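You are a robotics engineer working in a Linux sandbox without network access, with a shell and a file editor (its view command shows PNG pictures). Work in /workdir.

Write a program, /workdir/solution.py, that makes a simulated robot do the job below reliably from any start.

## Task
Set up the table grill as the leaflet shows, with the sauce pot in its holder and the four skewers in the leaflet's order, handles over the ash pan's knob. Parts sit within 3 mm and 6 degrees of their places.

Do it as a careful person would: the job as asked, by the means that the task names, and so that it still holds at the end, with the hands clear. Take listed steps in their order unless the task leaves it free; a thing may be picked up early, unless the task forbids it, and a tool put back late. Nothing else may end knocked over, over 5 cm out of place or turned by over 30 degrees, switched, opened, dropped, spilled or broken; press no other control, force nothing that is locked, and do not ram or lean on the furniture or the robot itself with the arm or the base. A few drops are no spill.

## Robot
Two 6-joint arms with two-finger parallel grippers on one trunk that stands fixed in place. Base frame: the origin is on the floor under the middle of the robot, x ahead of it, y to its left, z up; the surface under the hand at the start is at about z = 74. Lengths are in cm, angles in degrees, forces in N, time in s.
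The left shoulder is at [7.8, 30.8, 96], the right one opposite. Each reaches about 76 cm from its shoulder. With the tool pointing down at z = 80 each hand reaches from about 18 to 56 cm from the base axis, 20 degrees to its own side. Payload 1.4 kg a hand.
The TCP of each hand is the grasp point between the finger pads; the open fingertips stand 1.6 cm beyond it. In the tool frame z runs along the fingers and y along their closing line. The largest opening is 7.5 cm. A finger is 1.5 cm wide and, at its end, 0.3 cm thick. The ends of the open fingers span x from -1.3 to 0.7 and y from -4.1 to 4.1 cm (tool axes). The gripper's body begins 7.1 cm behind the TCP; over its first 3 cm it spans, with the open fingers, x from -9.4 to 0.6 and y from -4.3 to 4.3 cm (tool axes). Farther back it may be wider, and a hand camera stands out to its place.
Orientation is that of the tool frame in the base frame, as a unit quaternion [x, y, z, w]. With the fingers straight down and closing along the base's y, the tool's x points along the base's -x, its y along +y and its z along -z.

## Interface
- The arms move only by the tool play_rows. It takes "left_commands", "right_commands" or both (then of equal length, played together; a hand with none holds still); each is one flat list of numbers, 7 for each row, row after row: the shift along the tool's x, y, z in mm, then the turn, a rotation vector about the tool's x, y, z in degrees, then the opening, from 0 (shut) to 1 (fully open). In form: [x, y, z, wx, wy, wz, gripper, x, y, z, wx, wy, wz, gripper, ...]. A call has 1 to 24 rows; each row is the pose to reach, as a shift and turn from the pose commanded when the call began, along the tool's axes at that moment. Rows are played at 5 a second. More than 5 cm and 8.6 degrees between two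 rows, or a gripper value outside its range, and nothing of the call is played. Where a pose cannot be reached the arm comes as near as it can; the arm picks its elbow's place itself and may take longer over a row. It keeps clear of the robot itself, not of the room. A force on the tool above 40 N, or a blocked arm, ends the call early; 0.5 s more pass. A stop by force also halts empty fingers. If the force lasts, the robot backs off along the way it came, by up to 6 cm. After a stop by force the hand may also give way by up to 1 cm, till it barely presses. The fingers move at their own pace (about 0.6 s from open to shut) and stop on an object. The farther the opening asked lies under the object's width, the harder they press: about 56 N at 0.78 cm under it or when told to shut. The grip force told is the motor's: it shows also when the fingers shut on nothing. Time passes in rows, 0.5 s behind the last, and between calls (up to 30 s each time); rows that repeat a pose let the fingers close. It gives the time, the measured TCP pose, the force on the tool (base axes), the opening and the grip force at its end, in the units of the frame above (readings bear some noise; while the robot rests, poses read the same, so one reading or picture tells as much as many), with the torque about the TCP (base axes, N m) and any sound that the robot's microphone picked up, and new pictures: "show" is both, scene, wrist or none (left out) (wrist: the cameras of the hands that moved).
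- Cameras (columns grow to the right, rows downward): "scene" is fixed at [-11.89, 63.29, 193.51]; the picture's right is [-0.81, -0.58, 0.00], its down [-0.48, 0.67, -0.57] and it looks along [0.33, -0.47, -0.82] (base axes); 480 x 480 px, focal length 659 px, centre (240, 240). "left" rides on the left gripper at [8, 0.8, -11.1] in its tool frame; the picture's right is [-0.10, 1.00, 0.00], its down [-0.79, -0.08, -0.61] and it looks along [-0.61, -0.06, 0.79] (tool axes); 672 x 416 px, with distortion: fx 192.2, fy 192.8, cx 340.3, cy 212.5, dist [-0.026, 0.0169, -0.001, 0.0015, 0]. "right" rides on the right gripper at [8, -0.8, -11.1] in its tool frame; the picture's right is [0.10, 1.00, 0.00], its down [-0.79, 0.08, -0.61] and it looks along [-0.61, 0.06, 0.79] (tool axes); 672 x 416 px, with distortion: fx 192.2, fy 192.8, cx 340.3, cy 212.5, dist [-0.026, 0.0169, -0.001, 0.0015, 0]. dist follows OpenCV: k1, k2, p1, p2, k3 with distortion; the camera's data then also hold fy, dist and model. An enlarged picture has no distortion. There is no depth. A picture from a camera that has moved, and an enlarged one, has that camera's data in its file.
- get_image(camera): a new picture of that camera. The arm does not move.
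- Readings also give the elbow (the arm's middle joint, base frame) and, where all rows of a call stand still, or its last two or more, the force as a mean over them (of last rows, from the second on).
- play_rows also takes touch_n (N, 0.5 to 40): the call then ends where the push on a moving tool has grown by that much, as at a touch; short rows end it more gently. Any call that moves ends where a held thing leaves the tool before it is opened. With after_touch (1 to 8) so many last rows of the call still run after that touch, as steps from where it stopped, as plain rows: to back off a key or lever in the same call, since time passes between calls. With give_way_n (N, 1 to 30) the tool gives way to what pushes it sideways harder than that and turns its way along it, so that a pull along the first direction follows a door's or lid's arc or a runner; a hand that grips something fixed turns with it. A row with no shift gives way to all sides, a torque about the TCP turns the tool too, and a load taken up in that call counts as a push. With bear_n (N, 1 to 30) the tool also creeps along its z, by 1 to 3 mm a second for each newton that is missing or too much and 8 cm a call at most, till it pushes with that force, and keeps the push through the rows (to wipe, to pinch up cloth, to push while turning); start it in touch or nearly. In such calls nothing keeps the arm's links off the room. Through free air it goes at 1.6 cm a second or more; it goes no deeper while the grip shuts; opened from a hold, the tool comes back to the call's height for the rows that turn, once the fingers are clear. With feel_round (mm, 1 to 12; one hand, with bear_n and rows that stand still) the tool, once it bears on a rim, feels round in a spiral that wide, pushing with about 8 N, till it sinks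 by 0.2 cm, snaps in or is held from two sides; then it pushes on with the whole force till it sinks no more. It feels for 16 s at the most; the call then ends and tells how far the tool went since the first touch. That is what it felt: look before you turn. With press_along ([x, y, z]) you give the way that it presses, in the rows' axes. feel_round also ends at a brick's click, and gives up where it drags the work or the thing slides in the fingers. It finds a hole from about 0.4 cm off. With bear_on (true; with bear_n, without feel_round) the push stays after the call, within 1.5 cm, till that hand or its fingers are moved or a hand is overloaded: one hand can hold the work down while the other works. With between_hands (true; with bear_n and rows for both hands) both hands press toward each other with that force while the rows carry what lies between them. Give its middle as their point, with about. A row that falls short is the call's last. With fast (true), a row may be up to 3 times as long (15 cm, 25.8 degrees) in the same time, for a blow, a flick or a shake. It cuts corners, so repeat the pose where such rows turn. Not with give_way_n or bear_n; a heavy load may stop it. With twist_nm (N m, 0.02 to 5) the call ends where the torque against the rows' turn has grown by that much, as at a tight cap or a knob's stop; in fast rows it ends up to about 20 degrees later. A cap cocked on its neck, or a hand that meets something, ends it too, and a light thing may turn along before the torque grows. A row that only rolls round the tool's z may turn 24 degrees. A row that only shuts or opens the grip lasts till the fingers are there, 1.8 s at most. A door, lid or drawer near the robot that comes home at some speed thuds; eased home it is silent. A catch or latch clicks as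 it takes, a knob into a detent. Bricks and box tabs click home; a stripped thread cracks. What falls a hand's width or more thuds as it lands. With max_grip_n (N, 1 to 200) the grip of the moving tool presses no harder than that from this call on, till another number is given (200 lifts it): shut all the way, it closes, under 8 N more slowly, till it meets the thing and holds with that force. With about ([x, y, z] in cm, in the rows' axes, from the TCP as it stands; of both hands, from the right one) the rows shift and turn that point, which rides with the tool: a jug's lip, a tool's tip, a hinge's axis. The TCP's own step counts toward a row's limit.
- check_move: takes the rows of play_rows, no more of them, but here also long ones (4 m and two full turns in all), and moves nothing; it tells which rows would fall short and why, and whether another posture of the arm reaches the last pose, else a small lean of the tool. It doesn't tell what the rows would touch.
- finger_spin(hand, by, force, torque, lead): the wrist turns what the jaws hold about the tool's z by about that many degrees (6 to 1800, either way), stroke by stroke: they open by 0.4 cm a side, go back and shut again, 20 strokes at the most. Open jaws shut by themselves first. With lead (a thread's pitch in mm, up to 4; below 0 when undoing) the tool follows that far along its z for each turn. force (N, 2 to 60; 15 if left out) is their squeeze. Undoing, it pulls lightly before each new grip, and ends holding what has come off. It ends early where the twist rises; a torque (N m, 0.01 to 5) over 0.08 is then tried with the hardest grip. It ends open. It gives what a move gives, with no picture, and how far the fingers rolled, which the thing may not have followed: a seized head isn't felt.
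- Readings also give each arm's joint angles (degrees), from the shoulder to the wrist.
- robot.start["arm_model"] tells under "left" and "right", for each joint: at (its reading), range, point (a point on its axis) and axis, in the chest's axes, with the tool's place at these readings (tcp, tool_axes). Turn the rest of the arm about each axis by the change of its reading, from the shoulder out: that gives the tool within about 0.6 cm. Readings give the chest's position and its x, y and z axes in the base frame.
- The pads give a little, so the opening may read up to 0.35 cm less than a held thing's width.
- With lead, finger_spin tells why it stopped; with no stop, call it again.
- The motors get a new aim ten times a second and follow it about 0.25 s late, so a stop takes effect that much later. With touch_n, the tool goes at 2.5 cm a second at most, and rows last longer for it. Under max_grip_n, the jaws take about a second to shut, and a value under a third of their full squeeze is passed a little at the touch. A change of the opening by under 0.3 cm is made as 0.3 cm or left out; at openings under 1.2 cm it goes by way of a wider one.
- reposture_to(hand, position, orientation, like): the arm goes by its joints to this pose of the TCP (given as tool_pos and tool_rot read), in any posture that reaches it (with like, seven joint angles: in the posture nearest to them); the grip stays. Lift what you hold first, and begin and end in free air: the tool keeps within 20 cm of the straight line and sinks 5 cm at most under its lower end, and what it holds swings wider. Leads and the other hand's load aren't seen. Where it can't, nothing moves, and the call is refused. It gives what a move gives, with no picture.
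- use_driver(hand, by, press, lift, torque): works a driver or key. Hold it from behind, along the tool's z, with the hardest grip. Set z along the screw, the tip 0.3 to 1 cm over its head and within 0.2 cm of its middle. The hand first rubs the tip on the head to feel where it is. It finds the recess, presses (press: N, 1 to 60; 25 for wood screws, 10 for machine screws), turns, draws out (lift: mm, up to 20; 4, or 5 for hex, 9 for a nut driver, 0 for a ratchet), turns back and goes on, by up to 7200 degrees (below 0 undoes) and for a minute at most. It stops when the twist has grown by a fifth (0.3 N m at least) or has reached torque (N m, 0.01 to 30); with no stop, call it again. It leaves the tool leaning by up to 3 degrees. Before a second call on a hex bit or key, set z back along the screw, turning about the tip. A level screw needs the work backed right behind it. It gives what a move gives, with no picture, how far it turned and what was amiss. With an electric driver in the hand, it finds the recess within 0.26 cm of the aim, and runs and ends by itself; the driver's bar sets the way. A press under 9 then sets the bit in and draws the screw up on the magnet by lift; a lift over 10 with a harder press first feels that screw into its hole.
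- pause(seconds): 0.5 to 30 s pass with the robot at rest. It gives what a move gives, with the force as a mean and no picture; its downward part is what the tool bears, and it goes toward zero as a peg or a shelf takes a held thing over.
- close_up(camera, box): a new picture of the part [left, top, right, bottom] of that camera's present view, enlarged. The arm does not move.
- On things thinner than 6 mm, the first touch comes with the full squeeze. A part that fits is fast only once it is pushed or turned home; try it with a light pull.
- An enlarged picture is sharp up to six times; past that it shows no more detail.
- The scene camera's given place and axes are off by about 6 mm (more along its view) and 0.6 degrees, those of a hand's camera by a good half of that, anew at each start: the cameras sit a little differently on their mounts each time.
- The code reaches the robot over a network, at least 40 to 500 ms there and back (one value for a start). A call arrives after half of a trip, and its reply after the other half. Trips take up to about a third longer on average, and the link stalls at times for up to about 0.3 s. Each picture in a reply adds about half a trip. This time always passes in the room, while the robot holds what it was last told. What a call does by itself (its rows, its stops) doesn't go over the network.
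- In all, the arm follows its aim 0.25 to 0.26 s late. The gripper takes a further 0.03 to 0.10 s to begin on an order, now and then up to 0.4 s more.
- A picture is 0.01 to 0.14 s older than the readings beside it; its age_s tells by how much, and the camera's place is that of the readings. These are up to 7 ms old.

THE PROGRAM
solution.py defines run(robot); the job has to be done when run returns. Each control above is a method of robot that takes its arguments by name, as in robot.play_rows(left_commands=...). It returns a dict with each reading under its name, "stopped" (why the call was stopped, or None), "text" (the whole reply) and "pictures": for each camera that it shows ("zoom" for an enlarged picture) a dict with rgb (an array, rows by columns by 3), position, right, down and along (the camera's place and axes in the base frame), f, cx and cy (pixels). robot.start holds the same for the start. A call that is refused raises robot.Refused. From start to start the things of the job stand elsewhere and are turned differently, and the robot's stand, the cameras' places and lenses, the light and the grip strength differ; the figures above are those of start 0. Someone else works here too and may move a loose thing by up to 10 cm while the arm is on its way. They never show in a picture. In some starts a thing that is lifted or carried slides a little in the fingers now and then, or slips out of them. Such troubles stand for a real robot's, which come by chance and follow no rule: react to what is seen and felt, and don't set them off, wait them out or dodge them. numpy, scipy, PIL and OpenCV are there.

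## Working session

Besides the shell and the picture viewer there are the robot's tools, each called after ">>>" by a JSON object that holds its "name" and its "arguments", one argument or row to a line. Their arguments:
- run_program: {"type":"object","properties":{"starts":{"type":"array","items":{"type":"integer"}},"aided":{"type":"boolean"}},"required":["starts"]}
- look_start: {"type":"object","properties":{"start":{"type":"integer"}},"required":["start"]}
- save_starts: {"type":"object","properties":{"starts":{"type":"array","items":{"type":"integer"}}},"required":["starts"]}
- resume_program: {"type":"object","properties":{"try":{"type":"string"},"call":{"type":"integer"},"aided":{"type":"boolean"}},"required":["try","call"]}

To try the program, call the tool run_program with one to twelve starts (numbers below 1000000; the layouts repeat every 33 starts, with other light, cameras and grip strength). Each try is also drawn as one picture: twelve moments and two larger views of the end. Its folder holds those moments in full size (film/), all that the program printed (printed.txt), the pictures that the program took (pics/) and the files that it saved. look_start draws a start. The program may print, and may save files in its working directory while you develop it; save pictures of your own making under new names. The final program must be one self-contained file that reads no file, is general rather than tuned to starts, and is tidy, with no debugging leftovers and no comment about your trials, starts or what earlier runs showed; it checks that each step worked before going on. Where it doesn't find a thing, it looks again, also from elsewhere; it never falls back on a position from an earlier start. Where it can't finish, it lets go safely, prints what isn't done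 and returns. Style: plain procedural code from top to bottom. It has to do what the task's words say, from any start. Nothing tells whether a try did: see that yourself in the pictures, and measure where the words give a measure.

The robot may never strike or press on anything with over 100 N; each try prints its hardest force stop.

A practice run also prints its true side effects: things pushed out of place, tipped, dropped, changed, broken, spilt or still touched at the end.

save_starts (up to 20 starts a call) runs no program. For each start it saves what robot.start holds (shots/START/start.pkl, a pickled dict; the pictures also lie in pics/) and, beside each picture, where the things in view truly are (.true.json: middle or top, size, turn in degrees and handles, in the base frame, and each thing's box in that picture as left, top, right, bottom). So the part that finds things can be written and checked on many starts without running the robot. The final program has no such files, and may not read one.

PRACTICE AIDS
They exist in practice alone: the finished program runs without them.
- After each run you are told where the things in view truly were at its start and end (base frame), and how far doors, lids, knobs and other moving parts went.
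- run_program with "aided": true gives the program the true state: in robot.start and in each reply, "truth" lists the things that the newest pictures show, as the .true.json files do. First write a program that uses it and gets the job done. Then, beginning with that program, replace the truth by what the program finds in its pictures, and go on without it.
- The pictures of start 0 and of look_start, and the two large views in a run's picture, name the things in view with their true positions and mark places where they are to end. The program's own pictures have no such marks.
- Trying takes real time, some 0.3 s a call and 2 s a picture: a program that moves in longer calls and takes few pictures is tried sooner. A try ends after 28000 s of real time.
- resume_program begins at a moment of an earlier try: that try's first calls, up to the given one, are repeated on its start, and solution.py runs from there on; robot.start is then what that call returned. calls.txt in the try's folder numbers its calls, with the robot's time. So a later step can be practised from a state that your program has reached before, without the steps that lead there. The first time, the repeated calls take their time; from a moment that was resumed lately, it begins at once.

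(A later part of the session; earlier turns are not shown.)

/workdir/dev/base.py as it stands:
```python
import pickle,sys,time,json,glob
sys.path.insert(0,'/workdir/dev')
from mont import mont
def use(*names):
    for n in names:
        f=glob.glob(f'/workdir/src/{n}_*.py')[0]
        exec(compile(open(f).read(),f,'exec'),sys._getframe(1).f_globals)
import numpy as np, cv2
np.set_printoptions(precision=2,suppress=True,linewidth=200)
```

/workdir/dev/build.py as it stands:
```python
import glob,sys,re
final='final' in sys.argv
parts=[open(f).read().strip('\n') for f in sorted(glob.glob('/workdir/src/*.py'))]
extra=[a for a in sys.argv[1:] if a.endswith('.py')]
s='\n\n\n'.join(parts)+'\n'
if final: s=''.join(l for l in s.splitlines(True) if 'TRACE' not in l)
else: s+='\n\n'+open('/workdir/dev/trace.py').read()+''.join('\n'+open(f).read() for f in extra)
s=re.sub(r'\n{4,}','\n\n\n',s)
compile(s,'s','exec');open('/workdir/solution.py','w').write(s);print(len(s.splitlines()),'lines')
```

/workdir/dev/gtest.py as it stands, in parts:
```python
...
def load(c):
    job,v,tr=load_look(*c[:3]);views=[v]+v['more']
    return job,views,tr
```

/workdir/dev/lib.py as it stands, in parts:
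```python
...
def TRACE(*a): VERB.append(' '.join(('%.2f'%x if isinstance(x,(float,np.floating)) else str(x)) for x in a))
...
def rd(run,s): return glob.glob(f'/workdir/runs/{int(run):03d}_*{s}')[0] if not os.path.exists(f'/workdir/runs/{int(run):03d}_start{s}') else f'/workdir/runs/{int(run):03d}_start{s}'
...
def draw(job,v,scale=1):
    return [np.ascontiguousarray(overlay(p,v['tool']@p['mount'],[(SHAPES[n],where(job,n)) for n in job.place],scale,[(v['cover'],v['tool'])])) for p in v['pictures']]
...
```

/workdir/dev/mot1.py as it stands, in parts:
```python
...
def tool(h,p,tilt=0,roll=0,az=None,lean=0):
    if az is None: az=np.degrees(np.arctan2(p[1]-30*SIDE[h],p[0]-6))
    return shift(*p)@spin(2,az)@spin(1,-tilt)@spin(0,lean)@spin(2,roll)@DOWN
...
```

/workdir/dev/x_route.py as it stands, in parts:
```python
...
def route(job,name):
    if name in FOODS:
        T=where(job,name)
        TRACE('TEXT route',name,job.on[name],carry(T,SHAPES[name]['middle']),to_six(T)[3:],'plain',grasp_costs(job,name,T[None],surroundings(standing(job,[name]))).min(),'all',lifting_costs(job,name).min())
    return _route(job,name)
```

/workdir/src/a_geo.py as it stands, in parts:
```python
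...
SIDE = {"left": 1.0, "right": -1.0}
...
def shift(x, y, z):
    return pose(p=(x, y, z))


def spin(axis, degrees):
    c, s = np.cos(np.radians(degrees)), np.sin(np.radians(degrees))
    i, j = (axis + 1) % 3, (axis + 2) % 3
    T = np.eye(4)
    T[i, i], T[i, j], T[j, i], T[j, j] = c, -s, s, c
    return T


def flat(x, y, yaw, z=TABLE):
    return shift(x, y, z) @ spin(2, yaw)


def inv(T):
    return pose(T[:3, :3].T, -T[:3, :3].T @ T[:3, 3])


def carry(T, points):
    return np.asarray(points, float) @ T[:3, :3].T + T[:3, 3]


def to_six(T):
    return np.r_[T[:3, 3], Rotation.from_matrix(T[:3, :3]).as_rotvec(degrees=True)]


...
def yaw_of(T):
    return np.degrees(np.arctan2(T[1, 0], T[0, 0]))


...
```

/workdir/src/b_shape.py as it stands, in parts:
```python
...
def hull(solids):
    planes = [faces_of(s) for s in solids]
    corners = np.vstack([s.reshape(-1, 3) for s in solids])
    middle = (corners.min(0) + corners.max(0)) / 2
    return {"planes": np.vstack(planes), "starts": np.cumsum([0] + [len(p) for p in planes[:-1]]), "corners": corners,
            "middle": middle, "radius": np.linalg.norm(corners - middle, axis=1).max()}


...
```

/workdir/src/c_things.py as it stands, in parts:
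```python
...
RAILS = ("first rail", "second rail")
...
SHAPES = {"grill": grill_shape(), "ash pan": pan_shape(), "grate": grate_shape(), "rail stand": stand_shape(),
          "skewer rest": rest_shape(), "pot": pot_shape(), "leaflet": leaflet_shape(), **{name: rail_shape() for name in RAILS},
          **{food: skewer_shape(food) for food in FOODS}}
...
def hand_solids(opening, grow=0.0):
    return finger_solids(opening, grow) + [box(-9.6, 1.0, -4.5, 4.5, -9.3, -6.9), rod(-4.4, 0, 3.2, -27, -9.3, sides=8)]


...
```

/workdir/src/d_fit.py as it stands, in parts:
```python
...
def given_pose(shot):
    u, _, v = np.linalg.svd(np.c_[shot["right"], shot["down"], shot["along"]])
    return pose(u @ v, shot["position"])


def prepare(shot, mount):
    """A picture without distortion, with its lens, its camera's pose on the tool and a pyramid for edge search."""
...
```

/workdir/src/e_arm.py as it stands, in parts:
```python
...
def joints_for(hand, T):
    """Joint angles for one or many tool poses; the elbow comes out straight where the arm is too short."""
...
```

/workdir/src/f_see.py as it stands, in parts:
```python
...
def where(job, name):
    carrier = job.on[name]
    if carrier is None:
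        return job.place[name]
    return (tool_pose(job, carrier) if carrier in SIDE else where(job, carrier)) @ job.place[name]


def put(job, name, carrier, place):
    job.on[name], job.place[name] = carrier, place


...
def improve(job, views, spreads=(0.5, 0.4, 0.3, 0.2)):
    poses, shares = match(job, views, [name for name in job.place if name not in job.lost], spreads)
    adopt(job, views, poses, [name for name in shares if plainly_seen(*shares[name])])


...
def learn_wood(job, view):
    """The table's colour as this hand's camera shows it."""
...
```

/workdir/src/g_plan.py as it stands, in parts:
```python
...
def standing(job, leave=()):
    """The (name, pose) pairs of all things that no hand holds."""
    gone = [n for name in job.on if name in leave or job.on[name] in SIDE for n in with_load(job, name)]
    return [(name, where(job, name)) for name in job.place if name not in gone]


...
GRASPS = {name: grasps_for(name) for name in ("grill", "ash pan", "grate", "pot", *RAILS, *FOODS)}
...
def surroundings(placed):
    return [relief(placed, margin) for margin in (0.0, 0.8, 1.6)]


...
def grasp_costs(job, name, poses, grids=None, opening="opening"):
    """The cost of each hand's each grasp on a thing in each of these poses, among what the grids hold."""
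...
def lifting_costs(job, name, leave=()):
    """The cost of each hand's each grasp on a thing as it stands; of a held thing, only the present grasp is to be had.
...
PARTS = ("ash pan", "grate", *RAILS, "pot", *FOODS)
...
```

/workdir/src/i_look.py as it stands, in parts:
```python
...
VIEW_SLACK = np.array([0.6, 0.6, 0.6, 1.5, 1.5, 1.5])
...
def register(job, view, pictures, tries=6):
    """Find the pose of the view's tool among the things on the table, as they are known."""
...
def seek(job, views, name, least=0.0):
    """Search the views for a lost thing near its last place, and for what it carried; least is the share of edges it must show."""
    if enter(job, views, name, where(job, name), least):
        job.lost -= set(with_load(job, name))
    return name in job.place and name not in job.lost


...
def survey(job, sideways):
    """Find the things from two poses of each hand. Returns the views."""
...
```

```bash
cd /workdir && sed -n 285,308p solution.py; sed -n 1555,1666p solution.py; sed -n 1714,1778p solution.py; sed -n 1819,1870p solution.py
```

```text
    ends = shape["points"][:, 2] > -3.9
    return {**shape, **{key: shape[key][ends] for key in ("points", "runs", "lengths", "n1", "n2")}, "sharp": np.zeros(ends.sum(), bool)}


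# ---------------------------------------------------------------- fitting shapes to the edges in pictures

def given_pose(shot):
    u, _, v = np.linalg.svd(np.c_[shot["right"], shot["down"], shot["along"]])
    return pose(u @ v, shot["position"])


def prepare(shot, mount):
    """A picture without distortion, with its lens, its camera's pose on the tool and a pyramid for edge search."""
    rgb, f, cx, cy = shot["rgb"], shot["f"], shot["cx"] - 0.5, shot["cy"] - 0.5
    if "dist" in shot:
        lens, f = np.array([[f, 0, cx], [0, shot["fy"], cy], [0, 0, 1]]), 1.1 * f
        ideal = np.array([[f, 0, cx], [0, f, cy], [0, 0, 1]])
        grid = cv2.initUndistortRectifyMap(lens, np.array(shot["dist"]), None, ideal, rgb.shape[1::-1], cv2.CV_32FC1)
        rgb = cv2.remap(rgb, *grid, cv2.INTER_LINEAR, borderMode=cv2.BORDER_REPLICATE)
    tone = rgb.astype(np.float32)
    return {"rgb": rgb, "f": f, "centre": np.array([cx, cy]), "mount": mount, "size": np.array(rgb.shape[1::-1]),
            "tones": [cv2.GaussianBlur(tone, (0, 0), s) for s in (0.8, 1.6, 3.2)]}


PUSHES = flats(np.linspace(-10.5, 10.5, 61), np.linspace(-10.5, 10.5, 61), [0], 0)
REPEATS = {"grate": (1.805, 0, 0), "pepper": (0, 2.06, 0)}


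def zoom(job, hand, window):
    return job.robot.close_up(camera=hand, box=[int(side) for side in window])["pictures"]["zoom"]


def cover_of(job, hand, tool):
    """What the two hands and the robot's platform hide from this hand's camera, in its tool's frame."""
    other = inv(tool) @ tool_pose(job, OTHER[hand])
    return hull(hand_solids(job.reply[hand + "_opening"], 0.25) + [carry(inv(tool), PLATFORM)]
                + [carry(other, solid) for solid in hand_solids(job.reply[OTHER[hand] + "_opening"], 0.25) + CAMERA_SOLIDS])


def take_view(job, hand, windows, whole=True):
    shots = ([job.robot.get_image(camera=hand)["pictures"][hand]] if whole else []) + [zoom(job, hand, window) for window in windows]
    tool = tool_pose(job, hand)
    return {"hand": hand, "joints": read_joints(job.reply, hand), "tool": tool, "guess": tool, "slack": VIEW_SLACK,
            "cover": cover_of(job, hand, tool), "pictures": [prepare(shot, job.mount[hand]) for shot in shots]}


def window_on(job, hand, points, least=170):
    """The part of the hand's picture that shows these points."""
    pixels = project(job.lens[hand], carry(inv(tool_pose(job, hand) @ job.mount[hand]), points))
    low, high = np.clip([pixels.min(0) - 12, pixels.max(0) + 12], 0, [672, 416])
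    size = np.array([1, 416 / 672]) * np.clip(np.max((high - low) * [1, 672 / 416]), least, 400)
    corner = np.clip((low + high - size) / 2, 0, [672, 416] - size)
    return [*corner, *(corner + size)]


def outline_points(job, hand, names):
    """Points on the named things that the hand does not hide from its camera."""
    tool = tool_pose(job, hand)
    points = np.vstack([carry(where(job, name), SKIN[name]) for name in names])
    seen = carry(inv(tool @ job.mount[hand]), points)
    shown = in_frame(job.lens[hand], seen) & (seen[:, 1] < 0.25 * seen[:, 2])
    return points[shown] if shown.any() else points


def align(job, view, pictures):
    """The view's tool, turned so that the edges of the things on the table lie about where the pictures have edges."""
    camera, steps = view["tool"] @ pictures[0]["mount"], np.arange(-4, 4.1, 0.5)
    turns = np.array(list(itertools.product(steps, steps, (-2, -1, 0, 1, 2))))
    R, scores, total = Rotation.from_rotvec(turns, degrees=True).as_matrix().astype(np.float32), 0, 1e-6
    for picture in pictures:
        rows = []
        for name, T in standing(job, job.lost):
            index = edges_in_view(picture, camera, SHAPES[name], T, blockers_of(job, view, [name]))
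            seen, _, _, lengths = edge_lines(picture, inv(camera) @ T, SHAPES[name], index)
            rows += list(np.c_[seen, SHAPES[name]["runs"][index] @ (inv(camera) @ T)[:3, :3].T, lengths * (0.3 if name == "grate" else 1)])
        if len(rows) > 30:
            rows = np.array(rows, np.float32)
            length = rows[:, 6].sum()
            rows = rows[np.searchsorted(np.cumsum(rows[:, 6]), (np.arange(300) + 0.5) / 300 * length)]
            scores += edge_scores(picture, 1 if picture["f"] < 300 else 2, rows[:, :3] @ R, rows[:, 3:6] @ R).mean(1) * length
            total += length
    return camera @ pose(R[np.argmax(scores / total - 0.002 * np.sum(turns ** 2, 1))]) @ inv(pictures[0]["mount"])


def register(job, view, pictures, tries=6):
    """Find the pose of the view's tool among the things on the table, as they are known."""
    names = [name for name, _ in standing(job, job.lost)]
    rigid, rng, best = {name: [0.01] * 6 for name in names}, np.random.default_rng(0), (-1, view["tool"])
    for k in range(tries):
        start = {**view, "tool": view["guess"] @ shift(*rng.normal(0, 0.6 * (k > 0), 3)), "pictures": pictures}
        start["tool"] = start["tool"] if k == 1 else align(job, start, pictures)
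        poses, shares = match(job, [start], names, (0.7, 0.6, 0.5, 0.4, 0.3, 0.25), slack=rigid)
        mark = sum(share * length for share, length in shares.values()) / (sum(length for _, length in shares.values()) + 1)
        best = max(best, (mark, poses[0]), key=lambda pair: pair[0])
        if mark > 0.7:
            break
    view["tool"] = best[1]


def rivals_of(job, name, length):
    """Other places of a thing that look much like its known one, each with the lead that it needs: a rail may lean in its
    sockets, and the grate's bars and the pieces of pepper repeat."""
    if name in RAILS:
        seat = min(seats_on(job, name, job.on[name]), key=lambda seat: np.dot(gap(seat, job.place[name]), (1, 0.05)))
        return [(seat @ shift(0, 0, abs(a) / 7) @ spin(0, a) @ shift(0, 0, -abs(a) / 7), 0.08 + 0.05 * (a != 0))
                for a in (0, -4, 4, -8, 8)]
    return [(job.place[name] @ shift(*np.multiply(REPEATS[name], s)), abs(s) * (0.022 + 60 / length)) for s in (0, -1, 1)]


def follow_rivals(job, views, name, share, length):
    """Take a rival place for a thing if the views fit clearly better that way."""
    found = [(max(share, 0.34), job.place[name])]
    slack = {name: (0.1, 0.08, 0.05, 1.0, 0.1, 0.4)} if name in RAILS else None
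    for job.place[name], lead in rivals_of(job, name, length):
        poses, shares = match(job, steadied(views, 0.005), [name], (0.2, 0.15, 0.1, 0.08), slack=slack)
        carrier = poses[0] if job.on[name] in SIDE else where(job, name) @ inv(job.place[name])
        found.append((shares.get(name, [0])[0] - lead, inv(carrier) @ poses[name]))
    best, job.place[name] = max(found, key=lambda trial: trial[0])
    return best > found[0][0]


def follow_push(job, views, name, here):
    """A thing that was pushed along its own edges still fits its old place in part. Take another place if it fits clearly better."""
    poses = here @ PUSHES
    guesses = poses[best_apart(poses, edge_votes(job, views, name, poses, 2), 4, 1.0, 5)]
    if gap(here, guesses[0])[0] < 1:
        return False
    trials = locate(job, steadied(views), name, [(T, T) for T in (here, *guesses)])
    found = [(trial.mark + 0.05 * (gap(here, trial.poses[name])[0] < 1), trial.poses[name]) for trial in trials]
    _, best = max(found + [(0, here)], key=lambda trial: trial[0])
    if gap(here, best)[0] < 1:
        return False
    job.place[name] = best
    return True


def take_views(job, hand, focus):
    """A view with a close-up of the focus; at the grill, the other hand adds one from where it stands by.

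    Seen from there, the bars of a grate that is held above the rim crowd together and would mislead the fit.
    """
    views, other = [take_view(job, hand, [window_on(job, hand, outline_points(job, hand, focus))])], OTHER[hand]
    if any(name in with_load(job, "grill") for name in focus) and overlooks(job, other, tool_pose(job, other)):
        points = np.vstack([carry(where(job, name), SKIN[name]) for name in {"grill", *focus}])
        views.append(take_view(job, other, [window_on(job, other, points, 112)], other in job.travelled))
        if held_by(job, hand) == "grate" and where(job, "grate")[2, 3] > TABLE + 8.8:
            views[1]["ignore"] = "grate"
    return views


def look(job, hand, focus):
    """Improve all poses by new views of the focus; things that are not where they were are sought in them.

    Returns the names of the things that they show in their known places.
    """
    views, load, pushed = take_views(job, hand, focus), held_by(job, hand), []
    names, fine = [name for name in job.place if name not in job.lost], (0.5, 0.4, 0.3, 0.25, 0.2, 0.15, 0.1, 0.08)
    for again in (False, True):
        for view in views[::-1]:
            doubt = min(0.15 + np.abs(view["joints"] - job.last_seen_at.get(view["hand"], 999)).max() / 60, 0.6)
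            if view["hand"] in job.travelled or again and view["hand"] == hand:
                doubt, view["slack"] = 1.0, VIEW_SLACK
                register(job, view, view["pictures"][:1 if view["hand"] == hand else 2], 4)
            view["slack"] = VIEW_SLACK * doubt
        slack = {name: slack_of(job, name, doubt) for name in names}
        poses, shares = match(job, views, names, fine, slack=slack)
        fitted = [{**view, "tool": poses[k]} for k, view in enumerate(views)]
        loose = [name for name in focus if name in PARTS and name in shares and job.on[name] is None]
        pushed += [name for name in loose if follow_push(job, fitted, name, poses[name])]
        sockets = ("grill", "rail stand") if None in map(job.on.get, RAILS) else ("grill",)
        doubtful = [name for name in RAILS if job.on.get(name) in sockets and load != "grill" and shares.get(name, [1])[0] < 0.55]
        doubtful += [name for name in REPEATS if name in focus and name in shares and job.on[name] != "grill"]
        changed = [follow_rivals(job, fitted, name, *shares[name]) for name in doubtful if shares[name][1] > 600]
        if load and load != "grill" and shares.get(load, [0])[0] < CLOSE_FIT:
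            changed.append(follow_slide(job, fitted, load))
        if any(changed) or pushed:
            poses, shares = match(job, fitted, names, fine[2:], slack=slack)
        seen = [name for name in shares if shares[name][0] > (0.3 if name in (*RAILS, "skewer rest") else 0.42)]
        if set(focus) <= {*seen, load} or doubt == 1:
            break
    near = {*focus, *(job.on[name] for name in focus)}
    wanted = {*focus, *(job.on[name] for name in focus if name not in seen)}
    missed = [name for name, (share, length) in shares.items()
              if name not in seen and (name in wanted or share < 0.22 and length > (300 if name in near else 700))]
    if missed:
        poses, _ = match(job, fitted, seen, (0.3, 0.2, 0.1, 0.08), slack=slack)
    adopt(job, views, poses, [name for name in seen if name in near or job.on[name] == "grill" or plainly_seen(*shares[name])])
    for view in views:
        learn_error(job, view)
        job.travelled.discard(view["hand"])
    job.unsure -= set(seen) & set(focus)
    for name in set(seen) & set(focus) & set(FOODS):
        if job.on[name] == "grill":
            check_blade(job, views, name)
    for name in missed:
        if job.on[name] is None or name in focus and job.on[name] in RACKS:
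            job.lost.update(with_load(job, name))
            seek(job, views, name, 0.0 if name in wanted else 0.62)
    return [name for name in seen if name not in pushed]


def learn_mount(job, hand, pictures):
    """Where the camera truly sits on the hand, from close-ups of the open fingertips."""
    ties = [(None, "tool", np.eye(4), [0.001] * 6), (None, "tips", np.eye(4), (0.4, 0.4, 0.4, 0.05, 0.05, 0.05))]
    shape = fingertips_shape()
    sightings = [(picture, "tool", "tips", shape, ()) for picture in pictures]
    trials = [fit({"tool": np.eye(4), "tips": shift(*guess)}, ties, sightings, (0.3, 0.25, 0.2, 0.15, 0.1, 0.07, 0.05, 0.05))
              for guess in itertools.product((-0.9, -0.3, 0.3, 0.9), (-0.5, 0, 0.5), (-0.7, 0, 0.7))]
    poses, shares = max(trials, key=lambda trial: trial[1]["tips"][0])
    if shares["tips"][0] > 0.5:
        job.mount[hand] = inv(poses["tips"]) @ job.mount[hand]


def survey(job, sideways):
    """Find the things from two poses of each hand. Returns the views."""
    near, far = [], []
    for hand in SIDE:
        views, tips = [], []
        for x, z, tilt in ((27, 105, 12), (42, 108, 24)):
            go(job, hand, shift(x, sideways * SIDE[hand], z) @ spin(1, -tilt) @ DOWN)
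            views.append(take_view(job, hand, TILES, False))
            tips.append(prepare(zoom(job, hand, [230, 160, 450, 296]), job.mount[hand]))
        learn_mount(job, hand, tips)
        for picture in views[0]["pictures"] + views[1]["pictures"]:
            picture["mount"] = job.mount[hand]
        learn_wood(job, views[0])
        near.append(views[0])
        far.append(views[1])
    return take_in(job, near, far)


def take_in(job, near, far):
    views = anchor(job, [{**view, "slack": (0.5, 0.5, 0.5, 3, 3, 3)} for view in far])
    if views:
        improve(job, views, (0.6, 0.5, 0.4, 0.3, 0.3, 0.2))
        for view in views:
            learn_error(job, view)
        for view in near:
            if view["hand"] in job.last_seen_at:
                view["tool"] = view["guess"] = corrected(view["hand"], job.error[view["hand"]], view["joints"])
                view["slack"] = (0.3, 0.3, 0.3, 0.8, 0.8, 0.8)
                register(job, view, view["pictures"])
                views.append(view)
        improve(job, views)
        for name in THINGS[1:]:
            if name not in FOODS or "skewer rest" in job.place:
                enter(job, views, name)
    return views


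# The foods' printed colours against the paper: brightness, red over green and green over blue (logarithms).
PRINTED = {"sausage": (-0.8, 0.45, 0.05), "maize": (-0.65, 0.2, 0.45), "pepper": (-0.9, -0.15, 0.2), "cheese": (-0.25, 0.02, 0.12)}
```

```bash
cd /workdir && cat /tmp/w3.py; grep '^370' /tmp/m47.txt; cat runs/047_start370/pics/563_right.json; echo; cat runs/047_start370/pics/564_zoom.json; echo; ls shots | tr '\n' ' '; ls runs/047_start370/pics | grep png | sed -n '1,400p' | awk -F_ '$1>=470' | tr '\n' ' '; sed -n 1061,1126p solution.py
```

```text
from lib import *
st,vs,tr=pickle.load(open(sorted(glob.glob(rd(46,345)+'/search*.pkl'))[0],'rb'));job=SimpleNamespace(**st)
for n in list(job.on):
    if n in ('leaflet',): continue
job.lost=set();job.error={h:np.zeros(12) for h in SIDE}
put(job,'grill',None,flat(45.0,-10.5,-81)@shift(-3.05,0,0));put(job,'skewer rest',None,flat(48.4,-40.7,-87));put(job,'rail stand',None,flat(51.7,41,0))
put(job,'leaflet',None,flat(78,-38,-90))
for n,T in ((RAILS[0],shift(0,5,7)),(RAILS[1],shift(0,-5,7)),('pot',shift(16,0,5))): put(job,n,'grill',T)
for n,x in (('maize',-7.2),('cheese',-2.4),('pepper',7.2)): put(job,n,'skewer rest',shift(x,0,3.3))
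print({n:carry(where(job,n),SHAPES[n]['middle']).round(1) for n in FOODS[1:]})
put(job,'sausage',None,flat(43.8,-36.0,-88,78.7)@shift(*-SHAPES['sausage']['middle']))
for n in FOODS: print(n,'as is',lifting_costs(job,n).min(),'other skewers left out',lifting_costs(job,n,FOODS).min())
{"position": [33.17, -32.8, 104.88], "right": [0.0121, 0.9995, -0.0282], "down": [0.6257, 0.0144, 0.7799], "along": [0.7799, -0.0271, -0.6253], "f": 192.2, "cx": 340.3, "cy": 212.5, "fy": 192.8, "dist": [-0.026, 0.0169, -0.001, 0.0015, 0], "model": "radial", "age_s": 0.032}
{"position": [33.17, -32.8, 104.88], "right": [0.0121, 0.9995, -0.0282], "down": [0.6257, 0.0144, 0.7799], "along": [0.7799, -0.0271, -0.6252], "f": 383.0, "cx": 662.0, "cy": 423.4, "age_s": 0.029}
0 1 10 11 12 13 14 15 16 17 18 19 2 20 21 22 23 24 25 26 27 28 29 3 30 31 32 4 5 6 7 8 9 472_right.png 473_zoom.png 477_right.png 478_zoom.png 483_right.png 484_zoom.png 492_right.png 493_zoom.png 494_left.png 495_zoom.png 497_right.png 498_zoom.png 499_zoom.png 501_right.png 502_zoom.png 503_zoom.png 510_right.png 511_zoom.png 512_zoom.png 516_right.png 517_zoom.png 518_zoom.png 522_right.png 523_zoom.png 525_right.png 526_zoom.png 530_right.png 531_zoom.png 541_right.png 542_zoom.png 543_zoom.png 546_right.png 547_zoom.png 549_right.png 550_zoom.png 552_right.png 553_zoom.png 563_right.png 564_zoom.png 565_zoom.png 568_right.png 569_zoom.png 570_zoom.png 573_right.png 574_zoom.png 575_zoom.png 578_right.png 579_zoom.png 580_zoom.png 583_right.png 584_zoom.png 585_zoom.png 588_right.png 589_zoom.png 590_zoom.png 594_right.png 595_zoom.png 596_zoom.png 599_right.png 600_zoom.png 601_zoom.png 604_right.png 605_zoom.png 606_zoom.png 609_right.png 610_zoom.png 611_zoom.png 614_right.png 615_zoom.png 616_zoom.png 619_right.png 620_zoom.png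 621_zoom.png 625_right.png 626_zoom.png 627_zoom.png 630_right.png 631_zoom.png 632_zoom.png def pinch(point, heading, tilt):
    """A tool whose fingers close across the heading and lean toward it by tilt."""
    return shift(*point) @ spin(2, heading) @ spin(1, -tilt) @ DOWN


def grasps_for(name):
    """Each grasp is the tool's pose on the thing, the thing's width there, the openings before and after it, and a cost."""
    tilts = (-12, 0, 12, 24, 35, 44)
    if name == "ash pan":
        grasps = [(pinch((0, -1.5, 2.5), h, t), 3.6, 5.4, abs(t) / 25) for h in (0, 180) for t in tilts[:-1]]
        grasps += [(pinch((0, -1.9, 1.9), -90, t), 2.58, 4.4, 4 + t / 25) for t in (0, 12, 24)]
    elif name == "grate":
        grasps = [(pinch((0, 0, 2.4), h, t), 0.72, 2.8, abs(t) / 25) for h in (0, 180) for t in tilts]
        grasps += [(pinch((0, 0, 2.4), h, t), 3.8, 5.6, 0.4 + abs(t) / 15) for h in (-90, 90) for t in tilts]
    elif name in RAILS:
        grasps = [(pinch((x, 0, 5.0), h, t), 0.3, 2.2, abs(x) / 4 + abs(t) / 30) for x in (-4.8, 0, 4.8) for h in (0, 180) for t in tilts]
        grasps += [(shift(x, 0, 4.4) @ spin(0, side) @ pinch((0, 0, -0.3), h, t) @ shift(0, 0, -1.55), 3.16, 4.6, t / 15)
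                   for x in (-4.8, 4.8) for side in (-90, 90) for h in (0, 180) for t in (0, 12, 24)]
    elif name == "pot":
        grasps = [(pinch((0, 0, 3.4), h, t), 4.9, 6.8, t / 30) for h in range(0, 360, 30) for t in (0, 15, 30, 42)]
    elif name == "grill":
        spots = [((x, y, 7.9), h, abs(x) / 12) for x in (-6, 0, 6) for y in (-6.31, 6.31) for h in (0, 180)]
        spots += [((x, 0, 7.9), h, 1.0) for x in (-10.81, 10.81) for h in (-90, 90)]
        grasps = [(pinch(p, h, t), 0.37, 2.8, cost + t / 30) for p, h, cost in spots for t in (0, 18, 36)]
    else:
        grasps = [(shift(0, y, 0) @ spin(1, lean) @ pinch((0, 0, 0.5), h, t), 1.58, 3.1,
                   (-9.4 - y) / 4 + abs(t) / 35 + abs(lean) / 25 + (h < 0) / 3)
                  for y in (-9.4, -12.4) for h in (-90, 90) for t in tilts for lean in (-20, 0, 20)]
    grasps = [grasp for grasp in grasps if depth_outside(SHAPES[name], carry(grasp[0], BODY)).min() > 1.2]
    slack = 1.2 if name == "ash pan" else 3.6 if name in RAILS else 2.6
    return [{"number": k, "pose": T, "width": width, "opening": opening, "release": min(width + slack, 7.5), "cost": cost,
             "edgewise": name in RAILS and width > 1} for k, (T, width, opening, cost) in enumerate(grasps)]


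GRASPS = {name: grasps_for(name) for name in ("grill", "ash pan", "grate", "pot", *RAILS, *FOODS)}


EXTREMES = np.array([(x, y * s, z) for x, y, z in ((0.6, 4.1, 1.6), (-1.3, 4.1, 1.6), (1, 5.4, -4.5), (-5.4, 5.4, -4.5),
                                                   (-10, 6.4, -6.9), (10.3, 2, -11), (10.3, 2, -13.5)) for s in (-1, 1)])


def reach_cost(job, hand, tools, rise=7.0, spare=0.0):
    """The cost of holding the tool in each of these poses and a little above it; infinite out of reach or at the robot's body."""
    room = np.minimum(joint_room(joints_to(job, hand, tools)), joint_room(joints_to(job, hand, shift(0, 0, rise) @ tools)) + 2) - spare
    x, y, z = np.moveaxis(spread_out(tools, EXTREMES), 2, 0)
    body = np.minimum(np.maximum(x - 16.6, z - 85.6), np.hypot(x - 6, np.abs(y) - 30) - 7.5).min(1)
    return np.where((room > 5) & (body > 1.3), (np.maximum(15 - room, 0) / 7) ** 2 + np.maximum(3 - body, 0), np.inf)


def crowding(grids, tools, opening):
    """The cost of what stands close to the open hand in these poses; infinite where the hand would touch it."""
    fingers, body = spread_out(tools, finger_points(opening)), spread_out(tools, BODY)
    tight, wide = ((under(grids[k], fingers) > fingers[..., 2] + 0.15).any(1) | (under(grids[k + 1], body) > body[..., 2] - 0.6 - k).any(1)
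                   for k in (0, 1))
    return np.where(tight, np.inf, 2.0 * wide)


def surroundings(placed):
    return [relief(placed, margin) for margin in (0.0, 0.8, 1.6)]


def toppled(name, T):
    """Whether this is a rail that lies on its side; it can then be pinched only from edge to edge."""
    return name in RAILS and T[2, 2] < 0.77
```

```bash
cd /workdir && cat dev/lib.py | head -70; python3 - <<'E'
from PIL import Image
import glob
fs=['541_right','542_zoom','543_zoom','546_right','547_zoom','553_zoom','563_right','564_zoom','565_zoom']
W=Image.new('RGB',(672*3,416*3))
for i,f in enumerate(fs):
    im=Image.open(f'runs/047_start370/pics/{f}.png').convert('RGB').resize((672,416))
    W.paste(im,(i%3*672,i//3*416))
W.save('/tmp/c370.png')
E
```

```text
from base import *
import glob as _g
for _f in sorted(_g.glob('/workdir/src/*.py')): exec(compile(open(_f).read(),_f,'exec'))
from mot1 import true_poses,overlay,start_truth
VERB=[]
def TRACE(*a): VERB.append(' '.join(('%.2f'%x if isinstance(x,(float,np.floating)) else str(x)) for x in a))
def TRACE_LOOK(*a): pass
def TRACE_SAVE(*a): pass
def TRACE_STATE(*a): pass
def revive(v):
    for p in v['pictures']:
        if p['rgb'].ndim<3: p['rgb']=cv2.imdecode(p['rgb'],1)
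        t=p['rgb'].astype(np.float32);p['tones']=[cv2.GaussianBlur(t,(0,0),s) for s in (0.8,1.6,3.2)]
    return v
def rd(run,s): return glob.glob(f'/workdir/runs/{int(run):03d}_*{s}')[0] if not os.path.exists(f'/workdir/runs/{int(run):03d}_start{s}') else f'/workdir/runs/{int(run):03d}_start{s}'
import os
def load_look(run,s,n):
    st,v,tr=pickle.load(open(rd(run,s)+f"/look{n}.pkl","rb"));v["more"]=[revive(w) for w in v.get("more",[])];return SimpleNamespace(**{'unsure':set(),'handled':set(),**st}),revive(v),tr
def load_views(run,s,tag='survey'):
    st,vs,tr=pickle.load(open(rd(run,s)+f'/{tag}.pkl','rb'));return SimpleNamespace(**{'unsure':set(),'handled':set(),**st}),[[revive(v) for v in x] for x in vs]
def draw(job,v,scale=1):
    return [np.ascontiguousarray(overlay(p,v['tool']@p['mount'],[(SHAPES[n],where(job,n)) for n in job.place],scale,[(v['cover'],v['tool'])])) for p in v['pictures']]
_CALLS=[0]
```

View /tmp/c370.png

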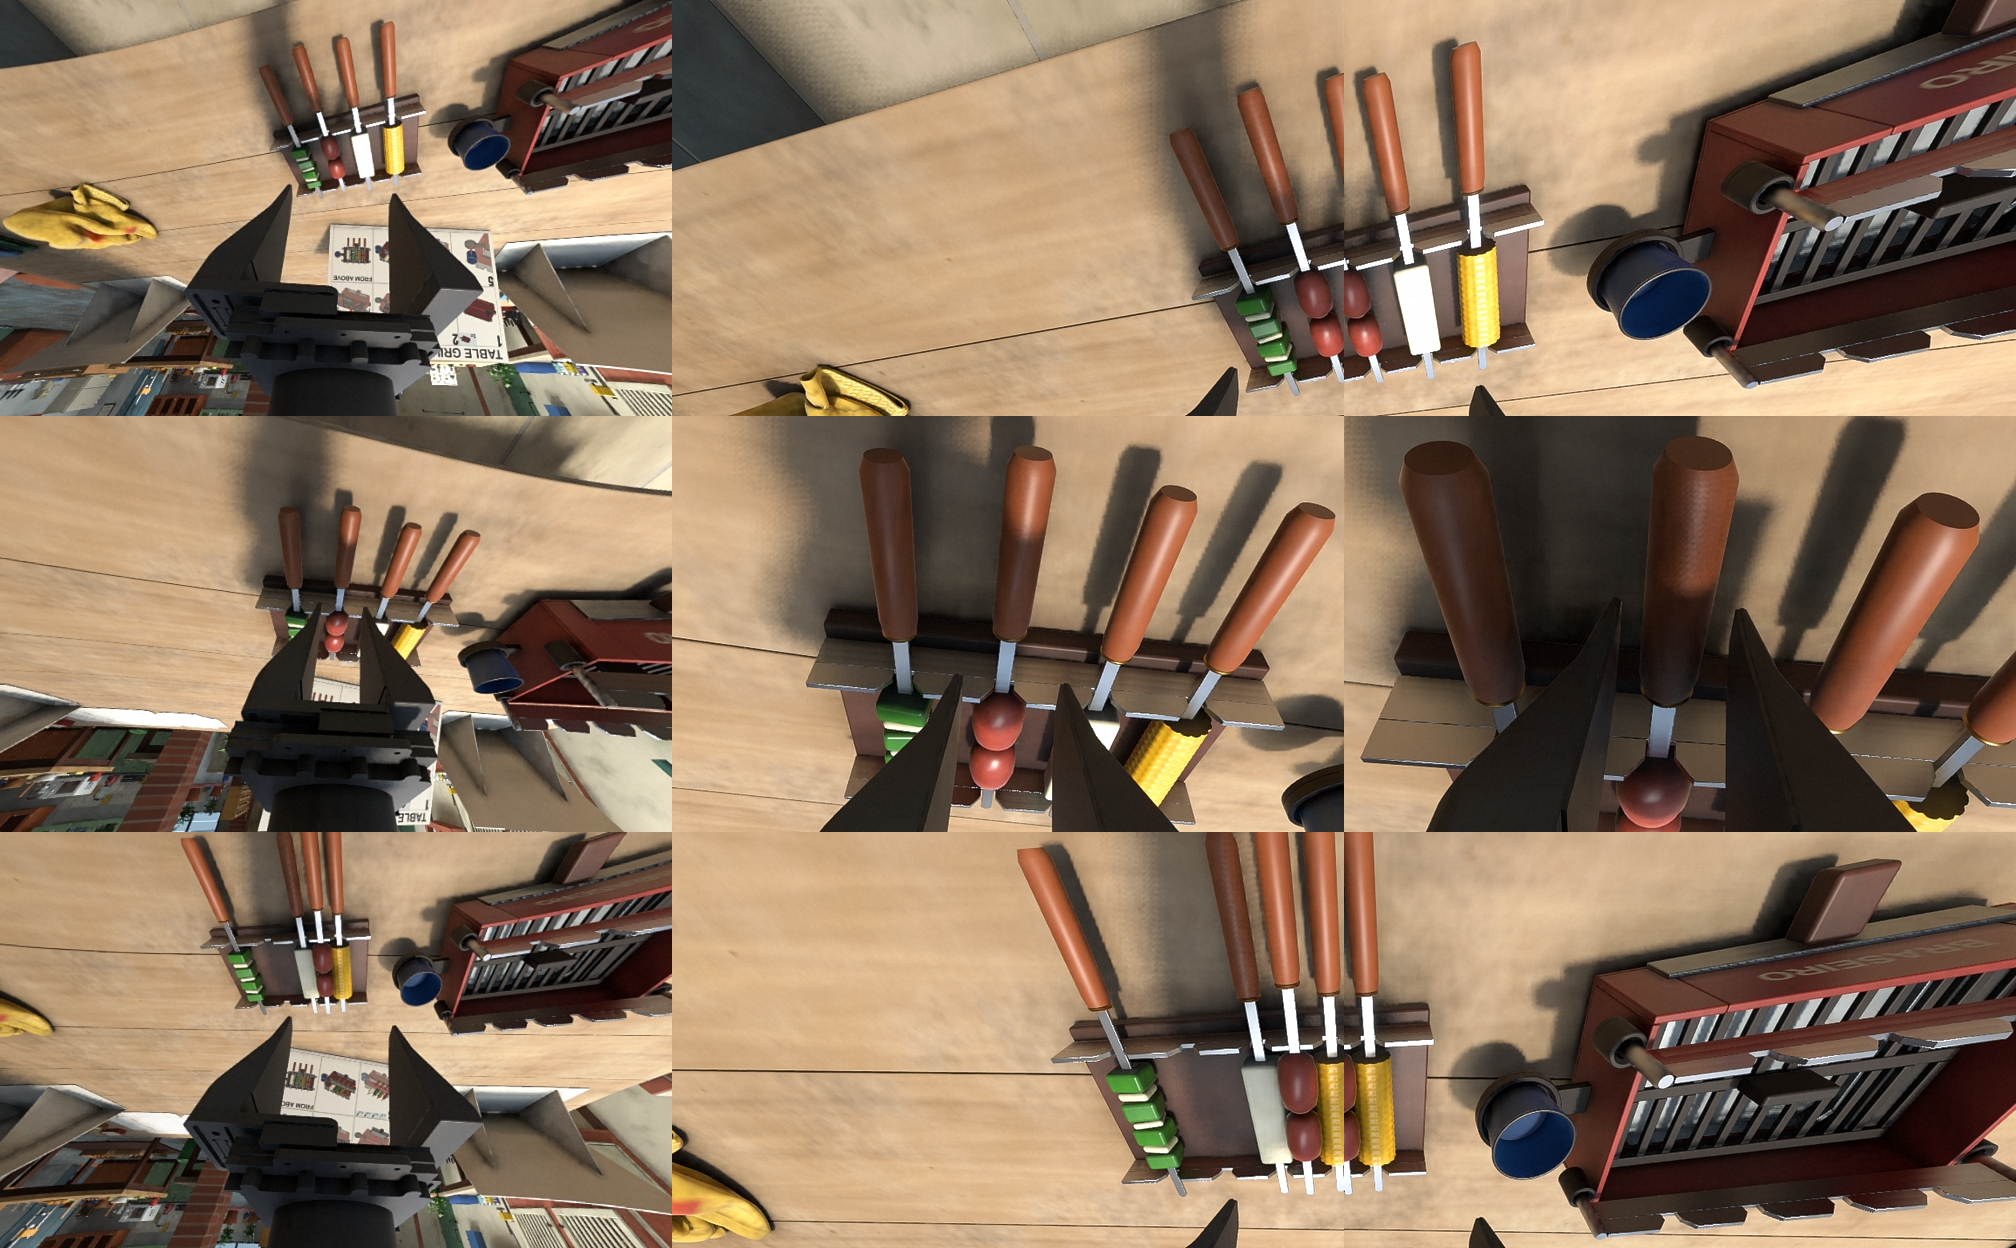

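```bash
cd /workdir && cat > /tmp/w4.py <<'E'
from lib import *
import json,copy
from PIL import Image
st,vs,tr=pickle.load(open(sorted(glob.glob(rd(46,345)+'/search*.pkl'))[0],'rb'))
P='/workdir/runs/047_start370/pics/'
def shot(n):
    f=glob.glob(P+f'{n:03d}_*.json');f=[x for x in f if n>0 or 'right' in x][0]
    s=json.load(open(f));s['rgb']=np.array(Image.open(f[:-4]+'png').convert('RGB'));return s
s0=shot(0)
def fresh():
    job=SimpleNamespace(**copy.deepcopy(st))
    job.lost=set();job.error={h:np.zeros(12) for h in SIDE};job.unsure=set();job.on={};job.place={}
    put(job,'grill',None,flat(45.0,-10.5,-81)@shift(-3.05,0,0));put(job,'skewer rest',None,flat(48.4,-40.7,-87));put(job,'rail stand',None,flat(51.7,41,0))
    put(job,'leaflet',None,flat(78,-38,-90))
    for n,T in ((RAILS[0],shift(0,5,7)),(RAILS[1],shift(0,-5,7)),('pot',shift(16,0,5)),('grate',shift(0,0,4.58)),('ash pan',shift(0,-6.5,1.4))): put(job,n,'grill',T)
    for n,x in (('maize',-7.2),('cheese',-2.4),('pepper',7.2)): put(job,n,'skewer rest',shift(x,0,3.3))
    job.handled=set(PARTS[:5])|{'sausage'};job.order=['sausage','maize','pepper','cheese']
    job.setbacks={n:np.zeros((2,len(g))) for n,g in GRASPS.items()}
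    return job
def old_lifting(job,name): return (grasp_costs(job,name,where(job,name)[None],surroundings(standing(job,[name])))[...,0]).min()
job=fresh()
put(job,'sausage',None,flat(47,-40,-87));job.lost.add('sausage');job.unsure.add('sausage')
for k in (563,568,573,578,583,588):
    shots=[shot(k+i) for i in range(3)]
    mount=job.mount['right'];tool=given_pose(shots[0])@inv(mount)
    view={'hand':'right','joints':joints_for('right',tool[None])[0],'tool':tool,'guess':tool,'slack':VIEW_SLACK,'cover':hull(hand_solids(7.5,0.25)),'pictures':[prepare(s,mount) for s in shots]}
    if k==563: job.wood={};learn_wood(job,{**view,'pictures':view['pictures'][1:]})
    register(job,view,view['pictures']);improve(job,[view])
    ok=seek(job,[view],'sausage')
    T=where(job,'sausage')
    print(k,ok,job.on['sausage'],carry(T,SHAPES['sausage']['middle']).round(2),to_six(T)[3:].round(1),'on rest',to_six(inv(where(job,'skewer rest'))@T).round(2),'old',old_lifting(job,'sausage'),'new',lifting_costs(job,'sausage').min(),'route',route(job,'sausage')[0],flush=True)
    if k==563: Image.fromarray(np.hstack(draw(job,view)[1:])).save('/tmp/o370.png')
    job.lost.add('sausage')
E
timeout 560 dev/py /tmp/w4.py
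```

```text
563 True None [ 43.25 -36.01  78.79] [ -0.9  -2.7 -88.1] on rest [-4.89 -1.11  4.87  1.15 -2.33 -0.85] old 2.4 new 2.4 route 3.55
568 True None [ 43.54 -36.14  77.92] [  3.1  -3.2 -88. ] on rest [-4.84 -0.71  4.17  4.07 -0.14 -0.7 ] old inf new 3.0 route 3.3428571428571425
573 True None [ 43.86 -36.24  77.19] [  5.   -6.  -87.8] on rest [-4.77 -0.39  3.63  7.08 -0.8  -0.57] old inf new 3.0 route 3.3428571428571425
578 True None [ 43.43 -36.16  78.01] [  1.9  -3.2 -88.1] on rest [-4.85 -0.75  4.22  3.27 -0.84 -0.74] old inf new 3.0 route 3.3428571428571425
583 True None [ 43.48 -36.24  77.9 ] [  4.4  -1.6 -87.9] on rest [-4.82 -0.7   4.15  3.85  1.71 -0.59] old inf new 3.0 route 3.3428571428571425
588 True None [ 43.29 -36.2   78.13] [  1.6  -2.3 -88.3] on rest [-4.86 -0.78  4.3   2.52 -0.48 -0.85] old inf new 3.0 route 3.3428571428571425
```

```bash
cd /workdir && head -3 runs/048_start370/calls.txt; sed -n '505,516p' runs/047_start370/calls.txt | tr '\n' ';'; echo; grep -n "TEXT" runs/048_start370/trace.txt | head -12; grep -c "" runs/048_start370/calls.txt
cat > dev/x_mid.py <<'E'
# development only: take up a half-done job whose sausage has just been dropped near the rest
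_anchor=anchor
def anchor(job,views):
    good=_anchor(job,views)
    if good and abs((yaw_of(job.place['grill'])+81+180)%360-180)>90: job.place['grill']=job.place['grill']@spin(2,180)
    return good
_find=find_all
def find_all(job):
    job.handled |= set(PARTS[:5])
    for n in PARTS[:5]: job.placings[n]=1
    job.views=survey(job,26)
    for n,T in (('ash pan',shift(0,-6.5,1.4)),('grate',shift(0,0,4.58)),(RAILS[0],shift(0,5,7)),(RAILS[1],shift(0,-5,7)),('pot',shift(16,0,5))):
        if job.on.get(n)!='grill' or n in RAILS: put(job,n,'grill',T)
    put(job,'sausage',None,flat(47,-38,-87)); job.lost.add('sausage'); job.handled.add('sausage'); job.unsure.add('sausage')
    _find(job)
    job.settled |= set(PARTS[:5]); job.checked.add('sausage')
    TRACE('TEXT on',job.on,to_six(job.place['grill']))
_route=route
def route(job,name):
    T=where(job,name)
    TRACE('TEXT route',name,job.on[name],carry(T,SHAPES[name]['middle']),to_six(T)[3:],'plain',grasp_costs(job,name,T[None],surroundings(standing(job,[name]))).min(),'all',lifting_costs(job,name).min())
    return _route(job,name)
E
python3 dev/build.py dev/x_mid.py
```

```text
1 5.4 s play_rows
2 7.9 s play_rows
3 13.0 s play_rows
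505 1152.4 s play_rows;506 1156.1 s play_rows;507 1161.6 s play_rows;508 1162.7 s play_rows;509 1165.8 s play_rows;510 1169.5 s play_rows;511 1169.6 s get_image;512 1169.8 s close_up;513 1170.1 s close_up;514 1177.2 s play_rows;515 1180.8 s play_rows;516 1181.0 s get_image;
125:[94 1399 997] TEXT on {'grill': None, 'ash pan': 'grill', 'rail stand': None, 'grate': 'grill', 'pot': None, 'first rail': 'grill', 'second rail': 'grill', 'sausage': None, 'skewer rest': None, 'leaflet': None, 'maize': None, 'pepper': 'skewer rest', 'cheese': 'skewer rest'}
139:[100 1411 1008] TEXT route sausage None [ 47.75 -35.19  78.45] [  0.73   0.16 -84.98] plain 0.40 all 0.40
178:[135 1499 1094] TEXT route pot None [ 50.96 -22.64  76.17] [ 0.    0.   -5.33] plain 2.00 all 2.00
214:[161 1566 1159] TEXT route pot None [ 55.07 -28.69  76.18] [-0.   -0.    6.67] plain 0.25 all 0.25
244:[181 1620 1205] TEXT route pot None [ 50.66 -23.11  76.17] [ 0.  0. -4.] plain 2.00 all 2.00
258:[192 1654 1233] TEXT route pot None [ 50.52 -22.86  76.17] [ 0.   -0.    1.33] plain 2.00 all 2.00
306:[234 1770 1326] TEXT route pot None [ 55.28 -24.26  76.18] [-0. -0. -4.] plain 0.50 all 0.50
330:[246 1800 1350] TEXT route pot None [ 50.91 -22.99  76.17] [0.   0.   6.67] plain 2.00 all 2.00
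378:[287 1909 1436] TEXT route pot None [ 55.15 -24.65  76.18] [-0. -0. -4.] plain 2.00 all 2.00
412:[299 1940 1462] TEXT route pot None [ 50.92 -23.19  76.17] [ 0.    0.   10.67] plain 0.00 all 2.00
472:[352 2075 1569] TEXT route pot None [ 52.76 -32.84  76.18] [-0.01 -0.    2.67] plain 2.00 all 2.00
489:[361 2108 1591] TEXT route pot None [ 51.97 -22.27  76.18] [ 0.   -0.   10.67] plain 2.00 all 4.00
1139
2653 lines
```

>>> {"name": "resume_program", "arguments": {
  "try": "047_start370",
  "call": 513,
  "aided": true
}}

```text
start 370: the program ran to its end; ended at 1809 s after 292 calls; force stops 0; side effects: none; picture: runs/050_start370/film.png
truly, at the start (base frame, cm): table grill middle [56.6, -8.4, 78.6], turned 83.0 degrees; ash pan middle [43.1, 18.3, 75.4], turned -90.0 degrees; fire grate middle [61.3, 21.2, 75.6], turned -106.0 degrees; notched rail middle [52.6, 43.4, 77.4], turned 0.0 degrees; notched rail middle [52.6, 39.0, 77.4], turned 0.0 degrees; sausage skewer middle [45.1, -43.3, 77.3], turned -87.0 degrees; maize skewer middle [44.5, -33.7, 77.3], turned -87.0 degrees; pepper skewer middle [45.4, -48.1, 77.3], turned -87.0 degrees; cheese skewer middle [44.8, -38.5, 77.3], turned -87.0 degrees; sauce pot middle [34.9, -7.8, 76.2], turned 171.0 degrees; skewer rest middle [48.4, -40.7, 76.3], turned -87.0 degrees; rail stand middle [52.6, 41.2, 75.0], turned -90.0 degrees
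truly, at the end (base frame, cm): table grill middle [45.0, -10.5, 78.6], turned -81.0 degrees; ash pan middle [42.4, -7.6, 76.8], turned -81.0 degrees; fire grate middle [44.5, -7.5, 80.2], turned -81.0 degrees; notched rail middle [49.5, -6.7, 84.0], turned -81.0 degrees; notched rail middle [39.6, -8.3, 84.0], turned -81.0 degrees; sausage skewer middle [40.0, -0.9, 85.7], turned 99.0 degrees; maize skewer middle [40.8, -5.7, 85.7], turned -81.0 degrees; pepper skewer middle [41.6, -10.3, 85.7], turned -81.0 degrees; cheese skewer middle [42.2, -15.1, 85.7], turned -81.0 degrees; sauce pot middle [47.2, -23.2, 81.2], turned -117.0 degrees; skewer rest middle [48.3, -40.7, 76.3], turned -86.0 degrees; rail stand middle [51.7, 41.0, 75.0], turned -90.0 degrees
Setback: the sausage is not seen where it was
The grill is set up.
```

```bash
cd /workdir && ls runs | tail -3 && grep -n "TEXT" runs/050_start370/trace.txt | cut -c1-260 | head -20; cat runs/050_start370/printed.txt; cat /tmp/m47.txt | head -3; cat dev/measure.py
```

```text
048_start370
049_start370
050_start370
54:[26 1226 73] TEXT on {'grill': None, 'ash pan': 'grill', 'rail stand': None, 'skewer rest': None, 'grate': 'grill', 'pot': 'grill', 'leaflet': None, 'first rail': 'grill', 'second rail': 'grill', 'maize': 'skewer rest', 'pepper': 'skewer rest', 'cheese': 's
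68:[33 1259 101] TEXT route sausage None [ 44.62 -36.17  78.22] [  0.9   -0.65 -86.24] plain inf all 3.00
114:[56 1313 172] TEXT route sausage None [ 44.71 -36.09  78.  ] [  3.23  -3.12 -86.19] plain inf all 3.17
156:[108 1429 323] TEXT route maize skewer rest [ 44.41 -33.29  77.33] [  0.44  -0.54 -86.07] plain 0.00 all 0.00
185:[147 1509 421] TEXT route pepper skewer rest [ 45.85 -47.84  77.3 ] [  0.22  -0.25 -85.54] plain 0.00 all 0.00
215:[188 1600 533] TEXT route cheese skewer rest [ 45.34 -38.25  77.35] [ -0.08  -0.18 -86.49] plain 0.00 all 0.00
Setback: the sausage is not seen where it was
The grill is set up.
349|45.9 8.0 78.6 -98|44.1 11.2 76.8 -98|46.4 11.1 80.2 -98|51.2 10.3 84.0 -98|41.3 11.7 84.0 82|43.8 18.5 85.7 -98|43.3 13.8 85.7 -98|42.6 9.2 85.7 -98|41.9 4.4 85.7 -98|44.1 -4.7 81.2 154
350|43.8 -19.6 78.6 -59|40.4 -18.2 76.8 -59|42.2 -17.0 80.2 -59|46.4 -14.4 84.0 -59|37.9 -19.6 84.0 -59|35.4 -12.6 85.7 -59|37.9 -16.7 85.7 -59|40.5 -20.7 85.7 -59|42.9 -24.9 85.7 -59|50.7 -30.7 81.2 -102
351|45.3 -17.0 78.6 -65|42.0 -15.1 76.8 -66|44.0 -14.3 80.2 -66|48.5 -12.1 84.0 -66|39.4 -16.2 84.0 -66|37.8 -9.1 85.7 -65|39.9 -13.3 85.7 -65|41.7 -17.9 85.7 -65|43.8 -22.2 85.7 -66|50.8 -28.7 81.2 -127
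# measure.py FILE: each line "start | grill x y z turn | pan | grate | rail | rail | sausage | maize | pepper | cheese | pot" from the printed end truth
import sys,numpy as np
N=['pan','grate','rail','rail','saus','maize','pepper','cheese','pot']
for l in open(sys.argv[1]):
    if not l.strip(): continue
    c=l.split('|'); v=[np.array(x.split(),float) for x in c[1:]]; g=v[0]
    def errs(a):
        cs,sn=np.cos(np.radians(a)),np.sin(np.radians(a)); o=[]
        for k,p in enumerate(v[1:]):
            d=p[:2]-g[:2]; q=np.array([cs*d[0]+sn*d[1]+3.05,-sn*d[0]+cs*d[1],p[2]-74])
            s=[(0,-2.15,2.8),(0,0,6.2),(0,5*np.sign(q[1]),10),(0,5*np.sign(q[1]),10),(-7.2,-3.45,11.73),(-2.4,-3.45,11.73),(2.4,-3.45,11.73),(7.2,-3.45,11.73),(16,0,7.2)][k]
            o.append(np.linalg.norm(q-s))
        return np.array(o)
    a=min(g[3]+np.linspace(-.5,.5,11),key=lambda a:(errs(a)**2).sum()); e=errs(a)
    t=[abs((p[3]-g[3]+90)%180-90) for p in v[1:9]]
    print(c[0],' '.join('%s %.2f%s'%(n,x,'!!' if x>0.3 else '') for n,x in zip(N,e)),'| worst %.2f cm, %d deg'%(e.max(),max(t)))
```

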